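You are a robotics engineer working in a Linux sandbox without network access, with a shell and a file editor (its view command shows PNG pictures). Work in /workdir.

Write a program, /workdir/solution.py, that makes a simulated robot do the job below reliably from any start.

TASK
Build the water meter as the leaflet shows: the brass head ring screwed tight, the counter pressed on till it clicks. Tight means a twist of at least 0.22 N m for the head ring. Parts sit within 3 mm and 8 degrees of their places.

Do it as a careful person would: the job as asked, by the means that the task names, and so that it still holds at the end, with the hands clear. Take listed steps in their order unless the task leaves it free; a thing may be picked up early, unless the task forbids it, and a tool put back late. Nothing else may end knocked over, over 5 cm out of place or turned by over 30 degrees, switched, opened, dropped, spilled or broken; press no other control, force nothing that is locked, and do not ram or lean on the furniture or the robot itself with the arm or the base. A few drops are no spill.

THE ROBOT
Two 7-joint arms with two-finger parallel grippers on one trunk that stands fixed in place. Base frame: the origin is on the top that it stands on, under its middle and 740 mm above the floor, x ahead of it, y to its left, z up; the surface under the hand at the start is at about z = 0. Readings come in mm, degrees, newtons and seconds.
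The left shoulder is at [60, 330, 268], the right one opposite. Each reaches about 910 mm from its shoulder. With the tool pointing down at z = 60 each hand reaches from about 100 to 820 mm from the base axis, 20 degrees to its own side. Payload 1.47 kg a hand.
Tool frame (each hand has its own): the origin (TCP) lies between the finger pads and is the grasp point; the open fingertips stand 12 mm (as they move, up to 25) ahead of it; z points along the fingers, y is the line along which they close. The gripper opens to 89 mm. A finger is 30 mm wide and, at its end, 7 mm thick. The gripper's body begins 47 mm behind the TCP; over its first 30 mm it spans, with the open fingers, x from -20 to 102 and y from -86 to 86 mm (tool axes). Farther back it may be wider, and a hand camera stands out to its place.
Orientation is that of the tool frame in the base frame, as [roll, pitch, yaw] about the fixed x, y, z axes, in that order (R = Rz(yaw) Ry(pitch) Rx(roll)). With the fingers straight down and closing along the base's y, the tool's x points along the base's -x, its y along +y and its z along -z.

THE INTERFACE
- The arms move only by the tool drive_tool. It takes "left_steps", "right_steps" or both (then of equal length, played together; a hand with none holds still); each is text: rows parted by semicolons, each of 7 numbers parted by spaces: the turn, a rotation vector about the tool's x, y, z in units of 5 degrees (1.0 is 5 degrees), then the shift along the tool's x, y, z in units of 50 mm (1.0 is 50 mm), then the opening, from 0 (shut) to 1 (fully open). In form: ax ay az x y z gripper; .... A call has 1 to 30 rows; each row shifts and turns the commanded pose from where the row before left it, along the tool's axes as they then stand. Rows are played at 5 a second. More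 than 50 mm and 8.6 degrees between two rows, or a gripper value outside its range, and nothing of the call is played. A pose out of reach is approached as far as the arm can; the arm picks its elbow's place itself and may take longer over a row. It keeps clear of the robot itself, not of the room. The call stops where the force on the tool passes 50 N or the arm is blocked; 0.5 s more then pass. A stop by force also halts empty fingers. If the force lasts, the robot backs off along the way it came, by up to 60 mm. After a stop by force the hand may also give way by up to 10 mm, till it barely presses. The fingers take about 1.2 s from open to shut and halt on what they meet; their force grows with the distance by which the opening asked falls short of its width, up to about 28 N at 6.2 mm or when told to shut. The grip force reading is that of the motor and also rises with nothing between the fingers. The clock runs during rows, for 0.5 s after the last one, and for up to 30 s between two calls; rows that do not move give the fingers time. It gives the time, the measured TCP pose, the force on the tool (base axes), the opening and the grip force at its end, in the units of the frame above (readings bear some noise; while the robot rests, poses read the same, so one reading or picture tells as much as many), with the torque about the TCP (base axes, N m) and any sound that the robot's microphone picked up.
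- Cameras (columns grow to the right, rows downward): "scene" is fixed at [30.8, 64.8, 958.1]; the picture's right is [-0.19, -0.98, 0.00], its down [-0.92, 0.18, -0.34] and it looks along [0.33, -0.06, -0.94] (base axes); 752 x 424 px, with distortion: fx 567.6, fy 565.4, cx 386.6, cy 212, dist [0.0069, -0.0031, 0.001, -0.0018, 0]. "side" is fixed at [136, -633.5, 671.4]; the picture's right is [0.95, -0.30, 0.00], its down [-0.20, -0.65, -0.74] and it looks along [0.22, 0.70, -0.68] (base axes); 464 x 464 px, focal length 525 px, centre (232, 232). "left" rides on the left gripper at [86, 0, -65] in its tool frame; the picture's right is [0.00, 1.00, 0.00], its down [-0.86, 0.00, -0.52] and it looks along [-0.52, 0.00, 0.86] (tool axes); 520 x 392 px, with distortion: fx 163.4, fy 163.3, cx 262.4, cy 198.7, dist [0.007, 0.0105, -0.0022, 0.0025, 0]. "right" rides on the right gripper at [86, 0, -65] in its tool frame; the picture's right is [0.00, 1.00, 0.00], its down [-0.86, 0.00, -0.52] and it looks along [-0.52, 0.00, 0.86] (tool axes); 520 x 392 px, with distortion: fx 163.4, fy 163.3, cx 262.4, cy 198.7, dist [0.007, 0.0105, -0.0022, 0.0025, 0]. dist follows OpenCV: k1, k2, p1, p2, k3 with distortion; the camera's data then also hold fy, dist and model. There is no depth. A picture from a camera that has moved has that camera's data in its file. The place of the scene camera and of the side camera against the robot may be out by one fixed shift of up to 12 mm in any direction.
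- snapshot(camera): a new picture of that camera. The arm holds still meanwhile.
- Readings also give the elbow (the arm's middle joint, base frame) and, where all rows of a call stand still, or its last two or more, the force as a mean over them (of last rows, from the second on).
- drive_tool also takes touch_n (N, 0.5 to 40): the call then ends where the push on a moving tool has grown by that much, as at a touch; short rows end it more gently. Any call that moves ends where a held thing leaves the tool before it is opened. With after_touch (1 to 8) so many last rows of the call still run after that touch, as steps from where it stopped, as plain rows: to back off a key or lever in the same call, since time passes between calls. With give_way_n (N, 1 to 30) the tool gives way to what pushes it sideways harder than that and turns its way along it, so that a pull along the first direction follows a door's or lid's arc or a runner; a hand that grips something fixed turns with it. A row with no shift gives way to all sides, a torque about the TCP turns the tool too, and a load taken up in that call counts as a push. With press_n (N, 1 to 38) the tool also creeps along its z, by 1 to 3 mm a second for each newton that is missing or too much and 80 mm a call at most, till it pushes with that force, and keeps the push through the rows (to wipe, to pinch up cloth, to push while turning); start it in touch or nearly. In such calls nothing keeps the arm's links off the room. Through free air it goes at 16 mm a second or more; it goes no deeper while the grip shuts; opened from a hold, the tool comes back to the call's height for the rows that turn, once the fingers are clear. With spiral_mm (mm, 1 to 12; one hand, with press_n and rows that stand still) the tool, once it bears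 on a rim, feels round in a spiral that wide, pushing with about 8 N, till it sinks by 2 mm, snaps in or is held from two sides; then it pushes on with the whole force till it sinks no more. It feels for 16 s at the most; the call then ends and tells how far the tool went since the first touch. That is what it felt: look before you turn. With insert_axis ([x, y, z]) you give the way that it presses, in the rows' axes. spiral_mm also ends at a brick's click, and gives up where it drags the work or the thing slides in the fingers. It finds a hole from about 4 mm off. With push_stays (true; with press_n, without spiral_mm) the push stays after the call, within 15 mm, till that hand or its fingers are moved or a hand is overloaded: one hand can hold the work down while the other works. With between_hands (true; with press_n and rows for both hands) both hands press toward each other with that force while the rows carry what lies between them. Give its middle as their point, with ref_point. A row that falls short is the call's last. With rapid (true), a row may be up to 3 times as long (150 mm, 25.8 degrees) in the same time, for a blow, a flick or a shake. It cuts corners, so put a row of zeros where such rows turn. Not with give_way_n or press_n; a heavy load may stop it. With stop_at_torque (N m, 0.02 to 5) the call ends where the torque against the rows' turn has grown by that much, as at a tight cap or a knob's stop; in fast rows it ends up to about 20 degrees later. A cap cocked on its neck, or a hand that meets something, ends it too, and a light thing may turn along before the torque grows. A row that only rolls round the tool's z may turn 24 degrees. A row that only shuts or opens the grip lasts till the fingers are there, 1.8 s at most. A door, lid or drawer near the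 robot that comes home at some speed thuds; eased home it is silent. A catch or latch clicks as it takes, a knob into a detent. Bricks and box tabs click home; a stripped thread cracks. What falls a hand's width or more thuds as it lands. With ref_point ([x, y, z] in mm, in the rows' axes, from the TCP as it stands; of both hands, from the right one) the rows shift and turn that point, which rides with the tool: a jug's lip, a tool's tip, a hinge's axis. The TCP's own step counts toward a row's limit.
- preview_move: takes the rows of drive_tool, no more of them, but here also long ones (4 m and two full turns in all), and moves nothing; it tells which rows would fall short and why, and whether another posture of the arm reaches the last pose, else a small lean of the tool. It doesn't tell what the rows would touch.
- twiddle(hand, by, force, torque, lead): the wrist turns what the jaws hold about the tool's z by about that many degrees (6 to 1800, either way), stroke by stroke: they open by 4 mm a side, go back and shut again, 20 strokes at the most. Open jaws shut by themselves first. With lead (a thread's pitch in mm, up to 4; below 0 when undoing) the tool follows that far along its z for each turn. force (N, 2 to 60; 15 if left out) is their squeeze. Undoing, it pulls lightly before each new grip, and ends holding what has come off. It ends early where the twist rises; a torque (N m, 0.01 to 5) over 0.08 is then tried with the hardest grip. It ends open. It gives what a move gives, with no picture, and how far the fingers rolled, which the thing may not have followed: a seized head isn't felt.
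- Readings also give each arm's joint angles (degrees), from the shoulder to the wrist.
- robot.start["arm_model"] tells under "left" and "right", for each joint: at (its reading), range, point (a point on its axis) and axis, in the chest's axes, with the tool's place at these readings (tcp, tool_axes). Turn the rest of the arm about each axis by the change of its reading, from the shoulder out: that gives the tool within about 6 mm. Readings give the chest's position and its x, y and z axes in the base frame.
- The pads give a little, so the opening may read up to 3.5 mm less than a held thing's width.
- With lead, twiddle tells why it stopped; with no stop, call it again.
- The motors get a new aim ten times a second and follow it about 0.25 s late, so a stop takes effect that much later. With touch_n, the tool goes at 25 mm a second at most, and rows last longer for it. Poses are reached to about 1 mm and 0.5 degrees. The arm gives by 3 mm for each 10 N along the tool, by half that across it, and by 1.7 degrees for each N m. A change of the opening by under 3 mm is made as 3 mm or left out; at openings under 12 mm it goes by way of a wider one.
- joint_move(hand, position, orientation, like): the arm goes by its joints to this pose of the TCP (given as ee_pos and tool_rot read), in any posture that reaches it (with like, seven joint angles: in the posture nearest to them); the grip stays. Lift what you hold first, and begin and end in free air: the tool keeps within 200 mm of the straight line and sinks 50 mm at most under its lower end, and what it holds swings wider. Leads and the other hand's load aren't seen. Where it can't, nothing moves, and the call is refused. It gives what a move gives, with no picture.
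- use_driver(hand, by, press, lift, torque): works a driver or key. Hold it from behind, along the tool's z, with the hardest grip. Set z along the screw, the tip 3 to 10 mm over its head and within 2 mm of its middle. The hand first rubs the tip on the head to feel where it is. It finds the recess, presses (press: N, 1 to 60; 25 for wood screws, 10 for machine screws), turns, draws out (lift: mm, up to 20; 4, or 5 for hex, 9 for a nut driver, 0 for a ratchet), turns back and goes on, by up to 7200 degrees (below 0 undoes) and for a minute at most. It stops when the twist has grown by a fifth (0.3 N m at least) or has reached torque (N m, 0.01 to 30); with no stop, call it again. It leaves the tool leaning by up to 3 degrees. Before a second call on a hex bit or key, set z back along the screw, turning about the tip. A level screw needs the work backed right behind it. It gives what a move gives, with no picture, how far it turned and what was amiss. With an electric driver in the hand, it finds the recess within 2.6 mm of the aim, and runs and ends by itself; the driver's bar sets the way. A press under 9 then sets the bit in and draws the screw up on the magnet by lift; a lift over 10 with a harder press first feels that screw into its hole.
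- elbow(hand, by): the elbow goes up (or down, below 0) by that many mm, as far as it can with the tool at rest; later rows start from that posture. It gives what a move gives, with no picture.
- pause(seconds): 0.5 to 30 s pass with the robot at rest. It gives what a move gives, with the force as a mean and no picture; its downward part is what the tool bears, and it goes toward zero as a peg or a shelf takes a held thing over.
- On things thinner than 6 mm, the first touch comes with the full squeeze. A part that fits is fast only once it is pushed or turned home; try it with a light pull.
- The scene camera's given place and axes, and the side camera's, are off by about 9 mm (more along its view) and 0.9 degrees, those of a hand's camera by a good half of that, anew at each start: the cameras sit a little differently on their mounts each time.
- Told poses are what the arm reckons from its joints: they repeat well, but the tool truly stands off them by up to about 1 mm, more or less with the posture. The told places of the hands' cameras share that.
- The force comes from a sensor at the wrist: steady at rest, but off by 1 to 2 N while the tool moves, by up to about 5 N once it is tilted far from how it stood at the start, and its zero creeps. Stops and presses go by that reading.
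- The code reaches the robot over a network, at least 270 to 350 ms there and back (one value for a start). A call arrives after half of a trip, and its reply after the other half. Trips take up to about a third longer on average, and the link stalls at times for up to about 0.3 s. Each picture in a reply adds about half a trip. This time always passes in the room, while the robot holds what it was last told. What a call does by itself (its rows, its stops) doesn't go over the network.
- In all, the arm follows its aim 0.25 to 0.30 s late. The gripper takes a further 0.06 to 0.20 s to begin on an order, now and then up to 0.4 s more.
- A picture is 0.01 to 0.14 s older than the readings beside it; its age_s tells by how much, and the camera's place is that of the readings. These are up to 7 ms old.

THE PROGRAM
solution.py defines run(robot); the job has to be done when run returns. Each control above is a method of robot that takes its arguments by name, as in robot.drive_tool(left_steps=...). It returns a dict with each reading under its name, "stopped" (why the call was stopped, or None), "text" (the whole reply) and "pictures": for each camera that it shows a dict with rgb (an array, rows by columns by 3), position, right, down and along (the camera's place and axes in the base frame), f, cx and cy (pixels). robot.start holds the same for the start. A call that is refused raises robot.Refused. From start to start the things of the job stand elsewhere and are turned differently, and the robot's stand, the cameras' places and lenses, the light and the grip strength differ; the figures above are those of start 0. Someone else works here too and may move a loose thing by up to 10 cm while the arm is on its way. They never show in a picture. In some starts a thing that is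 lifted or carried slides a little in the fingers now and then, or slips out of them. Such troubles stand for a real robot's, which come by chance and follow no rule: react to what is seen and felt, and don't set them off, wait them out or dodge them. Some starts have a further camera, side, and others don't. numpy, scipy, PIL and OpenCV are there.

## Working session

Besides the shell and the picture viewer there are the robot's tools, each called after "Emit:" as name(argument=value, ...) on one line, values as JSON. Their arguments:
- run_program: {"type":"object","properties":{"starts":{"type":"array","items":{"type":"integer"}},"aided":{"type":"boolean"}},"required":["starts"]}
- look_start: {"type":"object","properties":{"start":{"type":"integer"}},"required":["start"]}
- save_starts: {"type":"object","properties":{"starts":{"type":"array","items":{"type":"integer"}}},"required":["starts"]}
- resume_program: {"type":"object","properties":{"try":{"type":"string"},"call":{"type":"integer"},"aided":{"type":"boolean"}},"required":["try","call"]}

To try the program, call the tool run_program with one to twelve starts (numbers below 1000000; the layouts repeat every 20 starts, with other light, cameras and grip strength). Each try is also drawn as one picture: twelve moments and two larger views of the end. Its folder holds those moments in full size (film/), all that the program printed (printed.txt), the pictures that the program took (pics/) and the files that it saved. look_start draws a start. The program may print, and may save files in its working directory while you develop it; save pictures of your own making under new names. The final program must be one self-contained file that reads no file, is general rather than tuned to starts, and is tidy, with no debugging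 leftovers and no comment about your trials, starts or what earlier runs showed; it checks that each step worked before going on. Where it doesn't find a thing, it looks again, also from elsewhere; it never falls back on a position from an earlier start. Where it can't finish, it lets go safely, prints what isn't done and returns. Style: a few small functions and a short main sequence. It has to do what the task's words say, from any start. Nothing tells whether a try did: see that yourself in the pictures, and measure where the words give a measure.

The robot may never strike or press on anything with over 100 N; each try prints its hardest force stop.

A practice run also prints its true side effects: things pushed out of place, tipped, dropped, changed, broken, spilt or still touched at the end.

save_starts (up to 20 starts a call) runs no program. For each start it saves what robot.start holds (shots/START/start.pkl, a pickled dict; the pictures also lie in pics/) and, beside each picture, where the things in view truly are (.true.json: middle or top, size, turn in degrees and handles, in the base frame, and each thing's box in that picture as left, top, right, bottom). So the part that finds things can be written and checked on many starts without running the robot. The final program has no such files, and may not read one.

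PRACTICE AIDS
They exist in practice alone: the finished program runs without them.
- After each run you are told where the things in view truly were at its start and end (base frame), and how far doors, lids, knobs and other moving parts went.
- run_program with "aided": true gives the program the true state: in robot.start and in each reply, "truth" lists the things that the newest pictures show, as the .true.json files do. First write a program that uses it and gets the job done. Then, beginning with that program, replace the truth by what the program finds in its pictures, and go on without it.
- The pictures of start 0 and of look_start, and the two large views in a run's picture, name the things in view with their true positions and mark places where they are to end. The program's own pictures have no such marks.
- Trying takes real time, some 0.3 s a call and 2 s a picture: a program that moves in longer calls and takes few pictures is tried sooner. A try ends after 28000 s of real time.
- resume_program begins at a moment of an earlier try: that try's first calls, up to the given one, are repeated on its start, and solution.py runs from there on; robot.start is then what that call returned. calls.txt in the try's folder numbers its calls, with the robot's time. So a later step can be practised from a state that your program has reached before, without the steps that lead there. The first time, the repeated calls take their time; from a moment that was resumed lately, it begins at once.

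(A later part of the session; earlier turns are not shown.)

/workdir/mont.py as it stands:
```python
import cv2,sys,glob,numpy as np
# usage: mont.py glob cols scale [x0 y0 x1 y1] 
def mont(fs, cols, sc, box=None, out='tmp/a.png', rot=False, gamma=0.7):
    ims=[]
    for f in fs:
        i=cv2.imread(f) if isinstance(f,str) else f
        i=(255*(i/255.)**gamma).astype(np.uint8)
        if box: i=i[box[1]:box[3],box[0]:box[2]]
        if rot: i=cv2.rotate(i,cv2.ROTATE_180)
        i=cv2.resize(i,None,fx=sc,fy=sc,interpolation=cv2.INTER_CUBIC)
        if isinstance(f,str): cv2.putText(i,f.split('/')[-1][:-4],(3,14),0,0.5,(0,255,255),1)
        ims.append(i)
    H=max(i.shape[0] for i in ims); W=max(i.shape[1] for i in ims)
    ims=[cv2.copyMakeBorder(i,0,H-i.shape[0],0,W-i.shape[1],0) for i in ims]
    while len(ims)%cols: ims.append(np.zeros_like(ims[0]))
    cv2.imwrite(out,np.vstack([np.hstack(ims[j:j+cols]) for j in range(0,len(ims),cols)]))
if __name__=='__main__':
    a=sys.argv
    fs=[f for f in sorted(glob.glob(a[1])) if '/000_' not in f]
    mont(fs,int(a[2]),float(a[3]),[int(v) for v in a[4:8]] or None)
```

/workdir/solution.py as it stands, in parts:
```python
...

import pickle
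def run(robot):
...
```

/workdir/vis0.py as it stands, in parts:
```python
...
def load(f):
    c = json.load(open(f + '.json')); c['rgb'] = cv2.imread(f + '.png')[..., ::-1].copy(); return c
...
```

Emit:
run_program(starts=[0,1,2,3,4,5,6,7,8,9], aided=true)

```text
start 0: the program ran to its end; ended at 71 s after 39 calls; force stops 0; side effects: none; picture: runs/026_start0/film.png
truly, at the start (base frame, mm): water meter body middle [340.0, -20.0, 22.0], turned -6.0 degrees; strainer basket middle [168.0, 192.0, 17.0], turned -122.0 degrees; measuring chamber middle [401.0, 205.0, 26.0], turned 39.0 degrees; impeller middle [259.0, 354.0, 24.0], turned 165.0 degrees; chamber cover middle [359.0, 323.0, 18.0], turned 143.0 degrees; sealing ring middle [150.0, -196.0, 4.0], turned -16.0 degrees; head ring middle [335.0, -249.0, 22.0], turned -118.0 degrees; counter middle [327.0, -329.0, 17.0], turned 171.0 degrees; meter insert tray middle [320.0, 220.0, 6.0], turned -90.0 degrees; water meter leaflet middle [607.0, 82.0, 133.0], turned -87.0 degrees; meter head tray middle [362.0, -283.0, 6.0], turned -97.0 degrees
truly, at the end (base frame, mm): water meter body middle [340.0, -20.0, 22.0], turned -6.0 degrees; strainer basket middle [168.0, 192.0, 17.0], turned -122.0 degrees; measuring chamber middle [401.0, 205.0, 26.0], turned 39.0 degrees; impeller middle [259.0, 354.0, 24.0], turned 165.0 degrees; chamber cover middle [359.0, 323.0, 18.0], turned 143.0 degrees; sealing ring middle [150.0, -196.0, 4.0], turned -16.0 degrees; head ring middle [335.0, -249.0, 22.0], turned -118.0 degrees; counter middle [327.0, -329.0, 17.0], turned 171.0 degrees; meter head tray middle [362.0, -283.0, 6.0], turned -97.0 degrees; meter insert tray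 middle [320.0, 220.0, 6.0], turned -90.0 degrees
True
park p [299.9 480.  259.7] F [ 0.1 -0.1  0. ] T [0.01 0.02 0.  ] w 88.7 q [  46  -73  -47  141  -45  101 -162] stop  t 4.0
True
park p [ 300.2 -479.9  260.4] F [0.  0.1 0. ] T [-0.02  0.01  0.  ] w 88.7 q [ -2 -43 -23 145 -16  76 164] stop  t 13.3
300 320 True p [300.1 320.  199.8] F [ 0.1  0.2 -0.1] T [-0.03  0.01  0.01] w 88.7 q [  51  -62  -39  157  -35   81 -143] stop  t 15.0
300 80 True p [299.4  79.6 200. ] F [-0.1  0.1  0. ] T [-0.03 -0.02  0.01] w 88.7 q [  68  -24  -20  143   -9   59 -126] stop  t 19.0
230 150 True p [230.3 149.7 200.4] F [ 0.1 -0.2  0. ] T [0.03 0.01 0.  ] w 88.7 q [ 58 -47 -10 159  -8  67  54] stop  t 26.7
270 420 True p [269.8 420.2 200. ] F [-0.1 -0.1  0.1] T [ 0.03 -0.02  0.02] w 88.7 q [ 24 -66 -38 159 -34  83  12] stop  t 30.9
True
300 320 True p [ 299.9 -320.2  199.4] F [ 0.1 -0.2  0. ] T [0.03 0.02 0.01] w 88.7 q [-24 -52  23 159  19  71 164] stop  t 40.1
300 80 True p [299.9 -80.1 199.9] F [ 0.  -0.3 -0.1] T [0.05 0.   0.  ] w 88.7 q [  -3  -32   45  142   24   64 -155] stop  t 51.7
230 150 True p [ 229.4 -149.8  200.3] F [ 0.   0.1 -0.1] T [-0.01  0.    0.  ] w 88.7 q [  3 -57  36 157  31  76  17] stop  t 59.2
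270 420 True p [ 270.2 -420.6  199.3] F [ 0.  -0.2  0. ] T [0.04 0.   0.  ] w 88.7 q [-21 -51  -2 161  -2  70 -21] stop  t 63.0
True

start 1: the program ran to its end; ended at 77 s after 40 calls; force stops 0; side effects: none; picture: runs/026_start1/film.png
truly, at the start (base frame, mm): water meter body middle [256.0, 232.0, 22.0], turned 167.0 degrees; strainer basket middle [62.0, 460.0, 17.0], turned -57.0 degrees; measuring chamber middle [290.0, 374.0, 26.0], turned -134.0 degrees; impeller middle [182.0, 406.0, 29.0], turned 47.0 degrees; chamber cover middle [411.0, 353.0, 13.0], turned 132.0 degrees; sealing ring middle [220.0, 9.0, 9.0], turned 20.0 degrees; head ring middle [299.0, -141.0, 22.0], turned 161.0 degrees; counter middle [377.0, -123.0, 17.0], turned 27.0 degrees; water meter leaflet middle [562.0, 254.0, 133.0], turned -93.0 degrees; meter head tray middle [289.0, -55.0, 6.0], turned -81.0 degrees; meter insert tray middle [270.0, 470.0, 6.0], turned -90.0 degrees
truly, at the end (base frame, mm): water meter body middle [256.0, 232.0, 22.0], turned 167.0 degrees; strainer basket middle [62.0, 460.0, 17.0], turned -57.0 degrees; measuring chamber middle [290.0, 374.0, 26.0], turned -134.0 degrees; impeller middle [182.0, 406.0, 29.0], turned 47.0 degrees; chamber cover middle [411.0, 353.0, 13.0], turned 132.0 degrees; sealing ring middle [220.0, 9.0, 9.0], turned 20.0 degrees; head ring middle [299.0, -141.0, 22.0], turned 161.0 degrees; counter middle [377.0, -123.0, 17.0], turned 27.0 degrees; meter insert tray middle [270.0, 470.0, 6.0], turned -90.0 degrees; water meter leaflet middle [562.0, 254.0, 133.0], turned -93.0 degrees
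True
park p [300.  480.4 259.8] F [-0.2  0.3 -0.1] T [-0.04 -0.03  0.01] w 88.8 q [-45 -40  10 145   7  74 141] stop  t 4.0
True
park p [ 299.6 -480.4  259.7] F [-0.2  0.1  0.1] T [ 0.   -0.04 -0.01] w 88.8 q [ -2 -43 -23 145 -16  76 164] stop  t 12.0
300 320 True p [299.7 319.8 199.6] F [-0.7 -0.5  0.6] T [ 0.07 -0.09 -0.01] w 88.8 q [-25 -52  24 159  19  72 164] stop  t 13.7
300 80 True p [299.9  79.7 200. ] F [-0.6  0.2  0.4] T [-0.03 -0.09  0.  ] w 88.8 q [ -15  -40   54  142   33   68 -162] stop  t 25.3
230 150 True p [230.  149.8 199.8] F [-0.1  0.4  0.4] T [-0.06 -0.02  0.  ] w 88.8 q [ -4 -62  41 156  36  81  11] stop  t 32.8
270 420 True p [269.6 420.1 199.5] F [-0.3  0.1 -0.2] T [-0.02 -0.05  0.  ] w 88.8 q [-28 -52   4 162   4  70 -27] stop  t 36.8
True
300 320 True p [ 299.6 -319.6  199.7] F [-0.6 -0.5 -0.3] T [ 0.08 -0.08 -0.01] w 88.8 q [-24 -52  23 159  19  71 164] stop  t 46.5
300 80 True p [300.1 -79.7 200.3] F [ 0.  -0.5  0.5] T [ 0.08  0.   -0.03] w 88.8 q [  -2  -31   44  142   24   63 -154] stop  t 57.9
230 150 True p [ 230.1 -150.   200.1] F [-0.2 -0.2 -0.2] T [ 0.02 -0.03 -0.02] w 88.8 q [  4 -57  36 157  30  76  18] stop  t 65.3
270 420 True p [ 269.5 -420.3  200.3] F [-0.3 -0.4  0.2] T [ 0.06 -0.04 -0.02] w 88.8 q [-20 -52  -3 162  -2  70 -22] stop  t 69.2
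True

start 2: the program ran to its end; ended at 57 s after 36 calls; force stops 0; side effects: none; picture: runs/026_start2/film.png
truly, at the start (base frame, mm): water meter body middle [267.0, -64.0, 22.0], turned 94.0 degrees; strainer basket middle [271.0, 210.0, 22.0], turned 70.0 degrees; measuring chamber middle [317.0, 77.0, 26.0], turned -71.0 degrees; impeller middle [91.0, 98.0, 24.0], turned 140.0 degrees; chamber cover middle [409.0, 134.0, 18.0], turned -121.0 degrees; sealing ring middle [271.0, -258.0, 9.0], turned -96.0 degrees; head ring middle [382.0, -360.0, 22.0], turned -116.0 degrees; counter middle [343.0, -245.0, 17.0], turned -22.0 degrees; water meter leaflet middle [578.0, 21.0, 133.0], turned -85.0 degrees; meter insert tray middle [320.0, 170.0, 6.0], turned -90.0 degrees; meter head tray middle [313.0, -318.0, 6.0], turned -96.0 degrees
truly, at the end (base frame, mm): water meter body middle [267.0, -64.0, 22.0], turned 94.0 degrees; strainer basket middle [271.0, 210.0, 22.0], turned 70.0 degrees; measuring chamber middle [317.0, 77.0, 26.0], turned -71.0 degrees; impeller middle [91.0, 98.0, 24.0], turned 140.0 degrees; chamber cover middle [409.0, 134.0, 18.0], turned -121.0 degrees; sealing ring middle [271.0, -258.0, 9.0], turned -96.0 degrees; head ring middle [382.0, -360.0, 22.0], turned -116.0 degrees; counter middle [343.0, -245.0, 17.0], turned -22.0 degrees; meter head tray middle [313.0, -318.0, 6.0], turned -96.0 degrees; meter insert tray middle [320.0, 170.0, 6.0], turned -90.0 degrees
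True
park p [299.9 480.1 260.1] F [ 0.1 -0.4  0. ] T [0.05 0.02 0.01] w 88.8 q [  41  -69  -46  141  -42   97 -166] stop  t 5.3
True
park p [ 299.6 -480.1  259.3] F [0.3 0.  0. ] T [0.   0.05 0.  ] w 88.8 q [  41  -69  -46  141  -43   97 -166] stop  t 7.3
300 320 True p [299.8 319.3 199.4] F [-0.2 -0.2 -0.2] T [ 0.03 -0.02  0.  ] w 88.8 q [  50  -62  -38  158  -34   80 -144] stop  t 8.9
300 80 True p [300.   80.8 200.2] F [ 0.1 -0.1  0. ] T [0.02 0.02 0.  ] w 88.8 q [  67  -24  -20  144   -9   59 -126] stop  t 13.4
230 150 True p [230.3 149.5 200.2] F [ 0.  -0.2 -0.2] T [0.03 0.   0.  ] w 88.8 q [ 58 -46 -10 159  -8  68  54] stop  t 21.7
270 420 True p [270.  419.9 200.2] F [ 0.3 -0.2  0.1] T [0.04 0.05 0.01] w 88.8 q [ 25 -66 -38 159 -34  83  12] stop  t 25.6
True
300 320 True p [ 299.9 -319.7  199.7] F [ 0.2 -0.1  0.1] T [ 0.02  0.02 -0.01] w 88.8 q [  50  -62  -38  158  -34   80 -144] stop  t 34.5
300 80 True p [300.  -79.6 200.6] F [ 0.5 -0.2  0. ] T [ 0.03  0.08 -0.01] w 88.8 q [  68  -24  -20  143   -9   59 -126] stop  t 38.3
230 150 True p [ 230.  -150.3  199.7] F [ 0.  -0.2  0.4] T [ 0.03  0.01 -0.01] w 88.8 q [ 55 -46  -7 159  -6  67  52] stop  t 45.8
270 420 True p [ 269.8 -420.1  200.4] F [-0.2 -0.3  0.3] T [ 0.05 -0.03 -0.01] w 88.8 q [ 23 -65 -37 159 -33  82  10] stop  t 49.6
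True

start 3: the program ran to its end; ended at 83 s after 42 calls; force stops 0; side effects: none; picture: runs/026_start3/film.png
truly, at the start (base frame, mm): water meter body middle [353.0, -117.0, 22.0], turned -163.0 degrees; strainer basket middle [279.0, 51.0, 22.0], turned -88.0 degrees; measuring chamber middle [340.0, 121.0, 26.0], turned -20.0 degrees; impeller middle [119.0, 46.0, 24.0], turned -71.0 degrees; chamber cover middle [393.0, 5.0, 18.0], turned -138.0 degrees; sealing ring middle [255.0, -316.0, 9.0], turned -55.0 degrees; head ring middle [375.0, -395.0, 22.0], turned -26.0 degrees; counter middle [294.0, -438.0, 17.0], turned -49.0 degrees; meter insert tray middle [325.0, 107.0, 6.0], turned -88.0 degrees; water meter leaflet middle [615.0, -216.0, 133.0], turned -88.0 degrees; meter head tray middle [313.0, -386.0, 6.0], turned -91.0 degrees
truly, at the end (base frame, mm): water meter body middle [353.0, -117.0, 22.0], turned -163.0 degrees; strainer basket middle [279.0, 51.0, 22.0], turned -88.0 degrees; measuring chamber middle [340.0, 121.0, 26.0], turned -20.0 degrees; impeller middle [119.0, 46.0, 24.0], turned -71.0 degrees; chamber cover middle [393.0, 5.0, 18.0], turned -138.0 degrees; sealing ring middle [255.0, -316.0, 9.0], turned -55.0 degrees; head ring middle [375.0, -395.0, 22.0], turned -26.0 degrees; counter middle [294.0, -438.0, 17.0], turned -49.0 degrees; meter head tray middle [313.0, -386.0, 6.0], turned -91.0 degrees; water meter leaflet middle [615.0, -216.0, 133.0], turned -88.0 degrees
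True
park p [299.6 480.2 259.6] F [0.1 0.  0.3] T [0.01 0.02 0.01] w 88.9 q [ -2 -43 -23 145 -16  76 164] stop  t 12.2
True
park p [ 300.1 -479.7  260.2] F [-0.2  0.1  0.2] T [ 0.   -0.03  0.  ] w 88.9 q [-69 -46  28 145  20  78 127] stop  t 14.2
300 320 True p [300.2 320.4 200.1] F [-0.1  0.1  0.1] T [ 0.   -0.02  0.  ] w 88.9 q [-24 -52  23 159  19  71 164] stop  t 16.5
300 80 True p [300.4  79.6 199.6] F [-0.1  0.   0. ] T [ 0.02 -0.01  0.01] w 88.9 q [   9  -27   34  143   17   61 -148] stop  t 28.3
230 150 True p [230.2 150.5 199.8] F [-0.2 -0.3  0.2] T [ 0.06 -0.04  0.01] w 88.9 q [  7 -55  34 157  28  75  20] stop  t 35.8
270 420 True p [270.  419.9 200.2] F [-0.3 -0.4  0.2] T [ 0.06 -0.04  0.  ] w 88.9 q [-18 -52  -5 162  -4  70 -19] stop  t 39.8
True
300 320 True p [ 299.7 -319.9  199.4] F [-0.3  0.2 -0.2] T [-0.01 -0.06  0.  ] w 88.9 q [-25 -52  24 159  19  72 164] stop  t 50.9
300 80 True p [300.3 -80.  199.5] F [-0.1  0.2  0.3] T [-0.02 -0.01  0.  ] w 88.9 q [  -6  -33   47  142   27   64 -157] stop  t 62.5
230 150 True p [ 230.  -150.3  199.9] F [ 0.1  0.2 -0.1] T [-0.01  0.01  0.  ] w 88.9 q [  4 -57  36 157  30  76  17] stop  t 70.4
270 420 True p [ 270.2 -420.5  199.5] F [0.2 0.7 0.1] T [-0.09  0.02 -0.01] w 88.9 q [-20 -51  -3 161  -2  70 -21] stop  t 74.5
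True

start 4: the program ran to its end; ended at 57 s after 35 calls; force stops 0; side effects: none; picture: runs/026_start4/film.png
truly, at the start (base frame, mm): water meter body middle [267.0, -13.0, 22.0], turned -165.0 degrees; strainer basket middle [181.0, 300.0, 22.0], turned 56.0 degrees; measuring chamber middle [275.0, 214.0, 26.0], turned -22.0 degrees; impeller middle [-20.0, 202.0, 24.0], turned 165.0 degrees; chamber cover middle [300.0, 124.0, 18.0], turned -112.0 degrees; sealing ring middle [36.0, -222.0, 4.0], turned 47.0 degrees; head ring middle [333.0, -210.0, 22.0], turned 38.0 degrees; counter middle [253.0, -361.0, 17.0], turned 31.0 degrees; water meter leaflet middle [513.0, -85.0, 133.0], turned -93.0 degrees; meter head tray middle [280.0, -281.0, 6.0], turned -91.0 degrees; meter insert tray middle [245.0, 213.0, 6.0], turned -89.0 degrees
truly, at the end (base frame, mm): water meter body middle [267.0, -13.0, 22.0], turned -165.0 degrees; strainer basket middle [181.0, 300.0, 22.0], turned 56.0 degrees; measuring chamber middle [275.0, 214.0, 26.0], turned -22.0 degrees; impeller middle [-20.0, 202.0, 24.0], turned 165.0 degrees; chamber cover middle [300.0, 124.0, 18.0], turned -112.0 degrees; sealing ring middle [36.0, -222.0, 4.0], turned 47.0 degrees; head ring middle [333.0, -210.0, 22.0], turned 38.0 degrees; counter middle [253.0, -361.0, 17.0], turned 31.0 degrees; meter head tray middle [280.0, -281.0, 6.0], turned -91.0 degrees; meter insert tray middle [245.0, 213.0, 6.0], turned -89.0 degrees
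True
park p [299.7 480.2 259.9] F [-0.3 -0.3  0.1] T [ 0.05 -0.05  0.  ] w 88.9 q [  47  -75  -47  140  -46  102 -161] stop  t 4.3
True
park p [ 300.9 -479.3  259.9] F [ 0.   0.  -0.1] T [0.01 0.01 0.  ] w 88.9 q [  42  -68  -46  141  -42   97 -166] stop  t 7.1
300 320 True p [299.7 319.7 199.8] F [-0.2  0.  -0.5] T [ 0.   -0.02 -0.01] w 88.9 q [  51  -63  -39  158  -35   81 -143] stop  t 8.8
300 80 True p [299.7  79.8 200.3] F [ 0.1  0.3 -0.2] T [-0.04  0.01  0.  ] w 88.9 q [  68  -24  -20  143  -10   60 -126] stop  t 12.8
230 150 True p [230.3 150.3 200.2] F [-0.1  0.  -0.2] T [ 0.01 -0.02  0.01] w 88.9 q [ 58 -46 -10 159  -8  68  54] stop  t 20.2
270 420 True p [269.8 420.2 200.3] F [ 0.1 -0.2 -0.1] T [0.04 0.   0.  ] w 88.9 q [ 24 -66 -38 159 -34  83  12] stop  t 24.1
True
300 320 True p [ 300.2 -319.8  200.2] F [-0.2 -0.1  0.1] T [ 0.03 -0.02  0.  ] w 88.9 q [  50  -62  -38  158  -34   80 -144] stop  t 32.9
300 80 True p [300.6 -80.9 199.9] F [-0.2  0.   0. ] T [ 0.01 -0.03  0.  ] w 88.9 q [  68  -24  -20  144   -9   59 -126] stop  t 37.4
230 150 True p [ 229.6 -150.4  199.8] F [0.1 0.1 0. ] T [0.   0.01 0.01] w 88.9 q [ 55 -46  -7 159  -6  67  52] stop  t 45.6
270 420 True p [ 269.7 -419.6  200. ] F [ 0.  -0.1  0.1] T [0.02 0.   0.  ] w 88.9 q [ 23 -65 -37 159 -33  82  10] stop  t 49.5
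True

start 5: the program ran to its end; ended at 58 s after 35 calls; force stops 0; side effects: none; picture: runs/026_start5/film.png
truly, at the start (base frame, mm): water meter body middle [267.0, -72.0, 22.0], turned -34.0 degrees; strainer basket middle [129.0, 239.0, 17.0], turned -65.0 degrees; measuring chamber middle [281.0, 209.0, 26.0], turned -171.0 degrees; impeller middle [227.0, 238.0, 29.0], turned -73.0 degrees; chamber cover middle [312.0, 134.0, 18.0], turned 110.0 degrees; sealing ring middle [161.0, -328.0, 9.0], turned -107.0 degrees; head ring middle [242.0, -224.0, 22.0], turned 109.0 degrees; counter middle [279.0, -381.0, 17.0], turned 77.0 degrees; water meter leaflet middle [553.0, -119.0, 133.0], turned -94.0 degrees; meter insert tray middle [286.0, 162.0, 6.0], turned -89.0 degrees; meter head tray middle [241.0, -313.0, 6.0], turned -93.0 degrees
truly, at the end (base frame, mm): water meter body middle [267.0, -72.0, 22.0], turned -34.0 degrees; strainer basket middle [129.0, 239.0, 17.0], turned -65.0 degrees; measuring chamber middle [281.0, 209.0, 26.0], turned -171.0 degrees; impeller middle [227.0, 238.0, 29.0], turned -73.0 degrees; chamber cover middle [312.0, 134.0, 18.0], turned 110.0 degrees; sealing ring middle [161.0, -328.0, 9.0], turned -107.0 degrees; head ring middle [242.0, -224.0, 22.0], turned 109.0 degrees; counter middle [279.0, -381.0, 17.0], turned 77.0 degrees; meter head tray middle [241.0, -313.0, 6.0], turned -93.0 degrees; meter insert tray middle [286.0, 162.0, 6.0], turned -89.0 degrees
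True
park p [299.9 480.1 260. ] F [0.1 0.  0. ] T [0.   0.01 0.  ] w 88.7 q [  44  -71  -46  141  -44   99 -164] stop  t 4.5
True
park p [ 299.5 -480.   259.8] F [0.2 0.1 0. ] T [-0.01  0.02  0.  ] w 88.7 q [  41  -69  -46  141  -42   97 -166] stop  t 6.6
300 320 True p [299.8 319.4 199.9] F [0.1 0.2 0.2] T [-0.03  0.02  0.  ] w 88.7 q [  52  -63  -39  157  -35   81 -143] stop  t 8.3
300 80 True p [300.5  81.1 199.8] F [0.1 0.  0. ] T [0.   0.01 0.  ] w 88.7 q [  69  -24  -21  144  -10   59 -125] stop  t 12.9
230 150 True p [230.1 149.7 200. ] F [ 0.2 -0.2 -0.2] T [0.03 0.02 0.  ] w 88.7 q [ 58 -47 -10 159  -8  67  54] stop  t 21.4
270 420 True p [270.1 420.  200.1] F [ 0.  -0.1  0. ] T [0.01 0.   0.  ] w 88.7 q [ 25 -66 -38 159 -34  83  12] stop  t 25.5
True
300 320 True p [ 300.  -319.7  200. ] F [ 1.1 -0.5  0.1] T [0.08 0.13 0.  ] w 88.7 q [  50  -62  -38  158  -34   80 -144] stop  t 34.4
300 80 True p [300.  -79.1 200.1] F [ 0.3 -0.5 -0.3] T [0.07 0.03 0.  ] w 88.7 q [  67  -23  -19  143   -9   59 -126] stop  t 38.3
230 150 True p [ 230.5 -150.   199.5] F [ 0.1  0.2 -0.3] T [-0.03  0.01  0.  ] w 88.7 q [ 55 -46  -7 159  -6  67  52] stop  t 46.1
270 420 True p [ 269.8 -420.   199.7] F [0.  0.  0.2] T [ 0.01  0.   -0.01] w 88.7 q [ 23 -65 -37 159 -33  82  11] stop  t 50.1
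True

start 6: the program ran to its end; ended at 71 s after 39 calls; force stops 0; side effects: none; picture: runs/026_start6/film.png
truly, at the start (base frame, mm): water meter body middle [200.0, -50.0, 22.0], turned -172.0 degrees; strainer basket middle [38.0, 195.0, 17.0], turned -140.0 degrees; measuring chamber middle [302.0, 303.0, 26.0], turned 110.0 degrees; impeller middle [231.0, 215.0, 29.0], turned 13.0 degrees; chamber cover middle [337.0, 213.0, 18.0], turned -166.0 degrees; sealing ring middle [34.0, -219.0, 4.0], turned -31.0 degrees; head ring middle [321.0, -209.0, 22.0], turned -88.0 degrees; counter middle [217.0, -174.0, 17.0], turned 136.0 degrees; water meter leaflet middle [572.0, 12.0, 133.0], turned -89.0 degrees; meter insert tray middle [295.0, 206.0, 6.0], turned -83.0 degrees; meter head tray middle [278.0, -260.0, 6.0], turned -88.0 degrees
truly, at the end (base frame, mm): water meter body middle [200.0, -50.0, 22.0], turned -172.0 degrees; strainer basket middle [38.0, 195.0, 17.0], turned -140.0 degrees; measuring chamber middle [302.0, 303.0, 26.0], turned 110.0 degrees; impeller middle [231.0, 215.0, 29.0], turned 13.0 degrees; chamber cover middle [337.0, 213.0, 18.0], turned -166.0 degrees; sealing ring middle [34.0, -219.0, 4.0], turned -31.0 degrees; head ring middle [321.0, -209.0, 22.0], turned -88.0 degrees; counter middle [217.0, -174.0, 17.0], turned 136.0 degrees; meter head tray middle [278.0, -260.0, 6.0], turned -88.0 degrees; meter insert tray middle [295.0, 206.0, 6.0], turned -83.0 degrees
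True
park p [299.7 480.4 260. ] F [-0.1  0.2 -0.4] T [-0.01 -0.03  0.  ] w 88.8 q [  47  -74  -47  140  -46  102 -162] stop  t 3.8
True
park p [ 299.6 -479.8  260.1] F [0. 0. 0.] T [-0.01  0.01  0.  ] w 88.8 q [ -2 -43 -23 145 -16  76 164] stop  t 13.1
300 320 True p [299.5 320.2 199.9] F [ 0.   0.  -0.2] T [ 0.02 -0.01  0.01] w 88.8 q [  51  -62  -39  158  -35   81 -143] stop  t 14.7
300 80 True p [300.1  80.3 199.7] F [ 0.   0.  -0.1] T [ 0.01 -0.01  0.  ] w 88.8 q [  68  -24  -20  144   -9   59 -126] stop  t 19.3
230 150 True p [230.5 150.3 199.9] F [ 0.  -0.2 -0.3] T [ 0.04  0.   -0.01] w 88.8 q [ 58 -47 -10 159  -8  67  54] stop  t 27.7
270 420 True p [269.6 419.8 200.2] F [ 0.  -0.1 -0.2] T [ 0.04 -0.01  0.  ] w 88.8 q [ 24 -66 -38 159 -34  83  12] stop  t 31.5
True
300 320 True p [ 299.8 -319.9  199.8] F [ 0.2 -0.4  0. ] T [0.05 0.03 0.  ] w 88.8 q [-24 -52  23 159  19  71 165] stop  t 40.7
300 80 True p [300.4 -80.  199.9] F [ 0.1 -0.3 -0.1] T [ 0.04  0.02 -0.01] w 88.8 q [  -4  -32   45  142   24   64 -155] stop  t 52.0
230 150 True p [ 230.2 -150.2  199.7] F [ 0.4 -0.1  0.1] T [ 0.01  0.06 -0.01] w 88.8 q [  3 -57  36 157  30  76  17] stop  t 59.5
270 420 True p [ 269.4 -420.1  199.8] F [ 0.1 -0.1 -0.2] T [0.01 0.02 0.  ] w 88.8 q [-21 -52  -2 162  -2  70 -22] stop  t 63.5
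True

start 7: the program ran to its end; ended at 60 s after 36 calls; force stops 0; side effects: none; picture: runs/026_start7/film.png
truly, at the start (base frame, mm): water meter body middle [237.0, -16.0, 22.0], turned -165.0 degrees; strainer basket middle [66.0, 159.0, 17.0], turned 66.0 degrees; measuring chamber middle [409.0, 270.0, 26.0], turned 180.0 degrees; impeller middle [135.0, 155.0, 24.0], turned -84.0 degrees; chamber cover middle [421.0, 189.0, 18.0], turned 83.0 degrees; sealing ring middle [238.0, -233.0, 9.0], turned -108.0 degrees; head ring middle [397.0, -273.0, 22.0], turned -100.0 degrees; counter middle [345.0, -377.0, 17.0], turned -166.0 degrees; meter insert tray middle [330.0, 209.0, 6.0], turned -86.0 degrees; water meter leaflet middle [601.0, 75.0, 133.0], turned -93.0 degrees; meter head tray middle [323.0, -285.0, 6.0], turned -73.0 degrees
truly, at the end (base frame, mm): water meter body middle [237.0, -16.0, 22.0], turned -165.0 degrees; strainer basket middle [66.0, 159.0, 17.0], turned 66.0 degrees; measuring chamber middle [409.0, 270.0, 26.0], turned 180.0 degrees; impeller middle [135.0, 155.0, 24.0], turned -84.0 degrees; chamber cover middle [421.0, 189.0, 18.0], turned 83.0 degrees; sealing ring middle [238.0, -233.0, 9.0], turned -108.0 degrees; head ring middle [397.0, -273.0, 22.0], turned -100.0 degrees; counter middle [345.0, -377.0, 17.0], turned -166.0 degrees; meter head tray middle [323.0, -285.0, 6.0], turned -73.0 degrees; meter insert tray middle [330.0, 209.0, 6.0], turned -86.0 degrees
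True
park p [299.5 479.6 260.1] F [ 0.  -0.3  0.1] T [0.03 0.   0.  ] w 88.8 q [  41  -69  -46  141  -42   97 -166] stop  t 4.2
True
park p [ 299.7 -479.8  259.8] F [-0.2  0.1  0.1] T [-0.01 -0.02  0.01] w 88.8 q [  46  -73  -47  141  -45  100 -163] stop  t 7.7
300 320 True p [299.6 319.7 200.2] F [ 0.3 -0.3  0.3] T [0.04 0.05 0.01] w 88.8 q [  50  -62  -38  158  -34   80 -144] stop  t 9.4
300 80 True p [300.4  81.1 200.5] F [ 0.2 -0.3  0.2] T [0.04 0.03 0.  ] w 88.8 q [  67  -24  -19  144   -9   59 -126] stop  t 14.0
230 150 True p [230.4 149.9 199.7] F [0.1 0.1 0.1] T [-0.02  0.01  0.  ] w 88.8 q [ 58 -47 -10 159  -8  67  54] stop  t 22.3
270 420 True p [269.8 419.7 200.1] F [ 0.1 -0.4  0.4] T [0.06 0.01 0.  ] w 88.8 q [ 24 -66 -38 159 -34  83  12] stop  t 26.1
True
300 320 True p [ 300.  -320.2  199.7] F [-0.1 -0.2 -0.1] T [ 0.04 -0.02  0.01] w 88.8 q [  51  -62  -39  157  -35   81 -143] stop  t 34.9
300 80 True p [300.1 -81.1 200.4] F [-0.1  0.1 -0.2] T [-0.01 -0.02  0.01] w 88.8 q [  68  -24  -21  144  -10   59 -126] stop  t 39.7
230 150 True p [ 230.7 -149.9  200. ] F [ 0.   0.1 -0.1] T [-0.01 -0.01  0.01] w 88.8 q [ 55 -46  -7 159  -6  67  52] stop  t 48.1
270 420 True p [ 269.5 -420.4  200.2] F [-0.2 -0.2 -0.2] T [ 0.03 -0.03  0.  ] w 88.8 q [ 23 -65 -37 159 -33  82  10] stop  t 51.9
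True

start 8: the program ran to its end; ended at 59 s after 35 calls; force stops 0; side effects: none; picture: runs/026_start8/film.png
truly, at the start (base frame, mm): water meter body middle [363.0, -23.0, 22.0], turned 136.0 degrees; strainer basket middle [192.0, 197.0, 17.0], turned 6.0 degrees; measuring chamber middle [357.0, 264.0, 26.0], turned -149.0 degrees; impeller middle [274.0, 244.0, 29.0], turned 39.0 degrees; chamber cover middle [424.0, 144.0, 18.0], turned -119.0 degrees; sealing ring middle [211.0, -253.0, 9.0], turned -120.0 degrees; head ring middle [365.0, -311.0, 22.0], turned 111.0 degrees; counter middle [301.0, -395.0, 17.0], turned 92.0 degrees; water meter leaflet middle [613.0, 59.0, 133.0], turned -92.0 degrees; meter insert tray middle [351.0, 245.0, 6.0], turned -92.0 degrees; meter head tray middle [297.0, -299.0, 6.0], turned -79.0 degrees
truly, at the end (base frame, mm): water meter body middle [363.0, -23.0, 22.0], turned 136.0 degrees; strainer basket middle [192.0, 197.0, 17.0], turned 6.0 degrees; measuring chamber middle [357.0, 264.0, 26.0], turned -149.0 degrees; impeller middle [274.0, 244.0, 29.0], turned 39.0 degrees; chamber cover middle [424.0, 144.0, 18.0], turned -119.0 degrees; sealing ring middle [211.0, -253.0, 9.0], turned -120.0 degrees; head ring middle [365.0, -311.0, 22.0], turned 111.0 degrees; counter middle [301.0, -395.0, 17.0], turned 92.0 degrees; meter head tray middle [297.0, -299.0, 6.0], turned -79.0 degrees; meter insert tray middle [351.0, 245.0, 6.0], turned -92.0 degrees
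True
park p [300.  480.2 259.7] F [0.2 0.1 0. ] T [-0.01  0.02  0.  ] w 88.8 q [  45  -72  -47  141  -45  100 -163] stop  t 4.7
True
park p [ 299.9 -480.5  259.5] F [-0.1  0.2  0.1] T [-0.04  0.    0.01] w 88.8 q [  41  -68  -46  141  -42   97 -166] stop  t 6.7
300 320 True p [299.8 319.8 200. ] F [-0.1  0.   0.2] T [ 0.   -0.02 -0.01] w 88.8 q [  50  -62  -38  158  -34   80 -144] stop  t 8.3
300 80 True p [300.2  80.8 199.8] F [-0.1  0.1 -0.4] T [-0.01 -0.01  0.  ] w 88.8 q [  67  -24  -19  144   -9   59 -126] stop  t 12.9
230 150 True p [229.8 149.6 199.7] F [ 0.  -0.1  0. ] T [ 0.01 -0.01 -0.01] w 88.8 q [ 58 -46 -10 159  -8  68  54] stop  t 21.5
270 420 True p [269.5 420.6 199.8] F [0.4 0.  0.1] T [ 0.    0.05 -0.01] w 88.8 q [ 24 -66 -38 159 -34  83  12] stop  t 25.4
True
300 320 True p [ 299.7 -320.1  200. ] F [0.2 0.  0. ] T [ 0.    0.03 -0.01] w 88.8 q [  50  -62  -38  158  -34   80 -144] stop  t 34.2
300 80 True p [300. -81. 200.] F [ 0.1 -0.1  0.1] T [ 0.01  0.02 -0.01] w 88.8 q [  66  -24  -19  144   -9   59 -126] stop  t 39.0
230 150 True p [ 230.2 -150.2  200.1] F [ 0.4 -0.1  0.2] T [0.01 0.05 0.  ] w 88.8 q [ 55 -46  -7 159  -6  67  52] stop  t 47.5
270 420 True p [ 270.  -420.2  200.3] F [0.1 0.3 0.2] T [-0.04  0.02  0.  ] w 88.8 q [ 23 -65 -37 159 -33  82  10] stop  t 51.5
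True

start 9: the program ran to its end; ended at 77 s after 40 calls; force stops 0; side effects: none; picture: runs/026_start9/film.png
truly, at the start (base frame, mm): water meter body middle [262.0, -160.0, 22.0], turned -179.0 degrees; strainer basket middle [81.0, 108.0, 17.0], turned 79.0 degrees; measuring chamber middle [220.0, 69.0, 26.0], turned 15.0 degrees; impeller middle [173.0, 37.0, 29.0], turned 81.0 degrees; chamber cover middle [284.0, 15.0, 18.0], turned -132.0 degrees; sealing ring middle [56.0, -421.0, 4.0], turned 45.0 degrees; head ring middle [297.0, -463.0, 22.0], turned 103.0 degrees; counter middle [246.0, -379.0, 17.0], turned -112.0 degrees; water meter leaflet middle [515.0, -164.0, 133.0], turned -89.0 degrees; meter insert tray middle [210.0, 39.0, 6.0], turned -90.0 degrees
truly, at the end (base frame, mm): water meter body middle [262.0, -160.0, 22.0], turned -179.0 degrees; strainer basket middle [81.0, 108.0, 17.0], turned 79.0 degrees; measuring chamber middle [220.0, 69.0, 26.0], turned 15.0 degrees; impeller middle [173.0, 37.0, 29.0], turned 81.0 degrees; chamber cover middle [284.0, 15.0, 18.0], turned -132.0 degrees; sealing ring middle [56.0, -421.0, 4.0], turned 45.0 degrees; head ring middle [297.0, -463.0, 22.0], turned 103.0 degrees; counter middle [246.0, -379.0, 17.0], turned -112.0 degrees; meter head tray middle [237.0, -449.0, 6.0], turned -95.0 degrees; water meter leaflet middle [515.0, -164.0, 133.0], turned -89.0 degrees
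True
park p [299.5 480.2 259.5] F [-0.3 -0.2 -0.4] T [ 0.06 -0.04  0.01] w 88.9 q [ -3 -43 -23 145 -16  76 164] stop  t 10.7
True
park p [ 300.1 -480.   259.8] F [0.1 0.  0. ] T [ 0.    0.01 -0.01] w 88.9 q [-58 -42  21 145  14  76 134] stop  t 12.6
300 320 True p [299.8 319.5 199.9] F [ 0.3 -0.4 -0.2] T [0.07 0.03 0.  ] w 88.9 q [-24 -52  23 159  19  71 165] stop  t 14.8
300 80 True p [299.5  79.8 200.3] F [ 0.4 -0.3  0. ] T [0.06 0.05 0.01] w 88.9 q [   9  -27   34  143   17   61 -148] stop  t 25.8
230 150 True p [230.1 150.  199.9] F [ 0.3 -0.3 -0.1] T [ 0.05  0.04 -0.01] w 88.9 q [  8 -55  33 157  27  74  21] stop  t 33.1
270 420 True p [269.7 420.5 199.7] F [ 0.5 -0.5 -0.6] T [0.1  0.07 0.  ] w 88.9 q [-16 -51  -6 161  -5  70 -18] stop  t 36.8
True
300 320 True p [ 299.8 -320.1  199.5] F [-0.1 -0.3  0.4] T [ 0.04 -0.01  0.01] w 88.9 q [-25 -52  24 159  19  71 164] stop  t 45.9
300 80 True p [300.1 -79.5 200.1] F [-0.1 -0.2  0.1] T [ 0.03 -0.02  0.  ] w 88.9 q [  -6  -33   47  142   26   64 -156] stop  t 57.3
230 150 True p [ 229.9 -150.6  200.2] F [0.1 0.1 0.3] T [-0.01  0.01  0.01] w 88.9 q [  4 -57  36 157  30  76  17] stop  t 64.8
270 420 True p [ 269.8 -420.5  200.4] F [-0.3  0.   0.2] T [-0.01 -0.06  0.  ] w 88.9 q [-21 -51  -3 162  -2  70 -22] stop  t 68.7
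True
```

```bash
cd /workdir && sed -i 's/^import pickle$/import pickle\ndef print(*a, **k): pass/' solution.py && python - <<'E'
from vis1 import *
from mont import mont
D=pickle.load(open('runs/026_start1/data.pkl','rb'))[:4]+pickle.load(open('runs/026_start6/data.pkl','rb'))[2:7:4]
mont([d['pic']['rgb'][...,::-1].copy() for d in D],2,1.5,gamma=.8)
E
```

```text
(no output)
```

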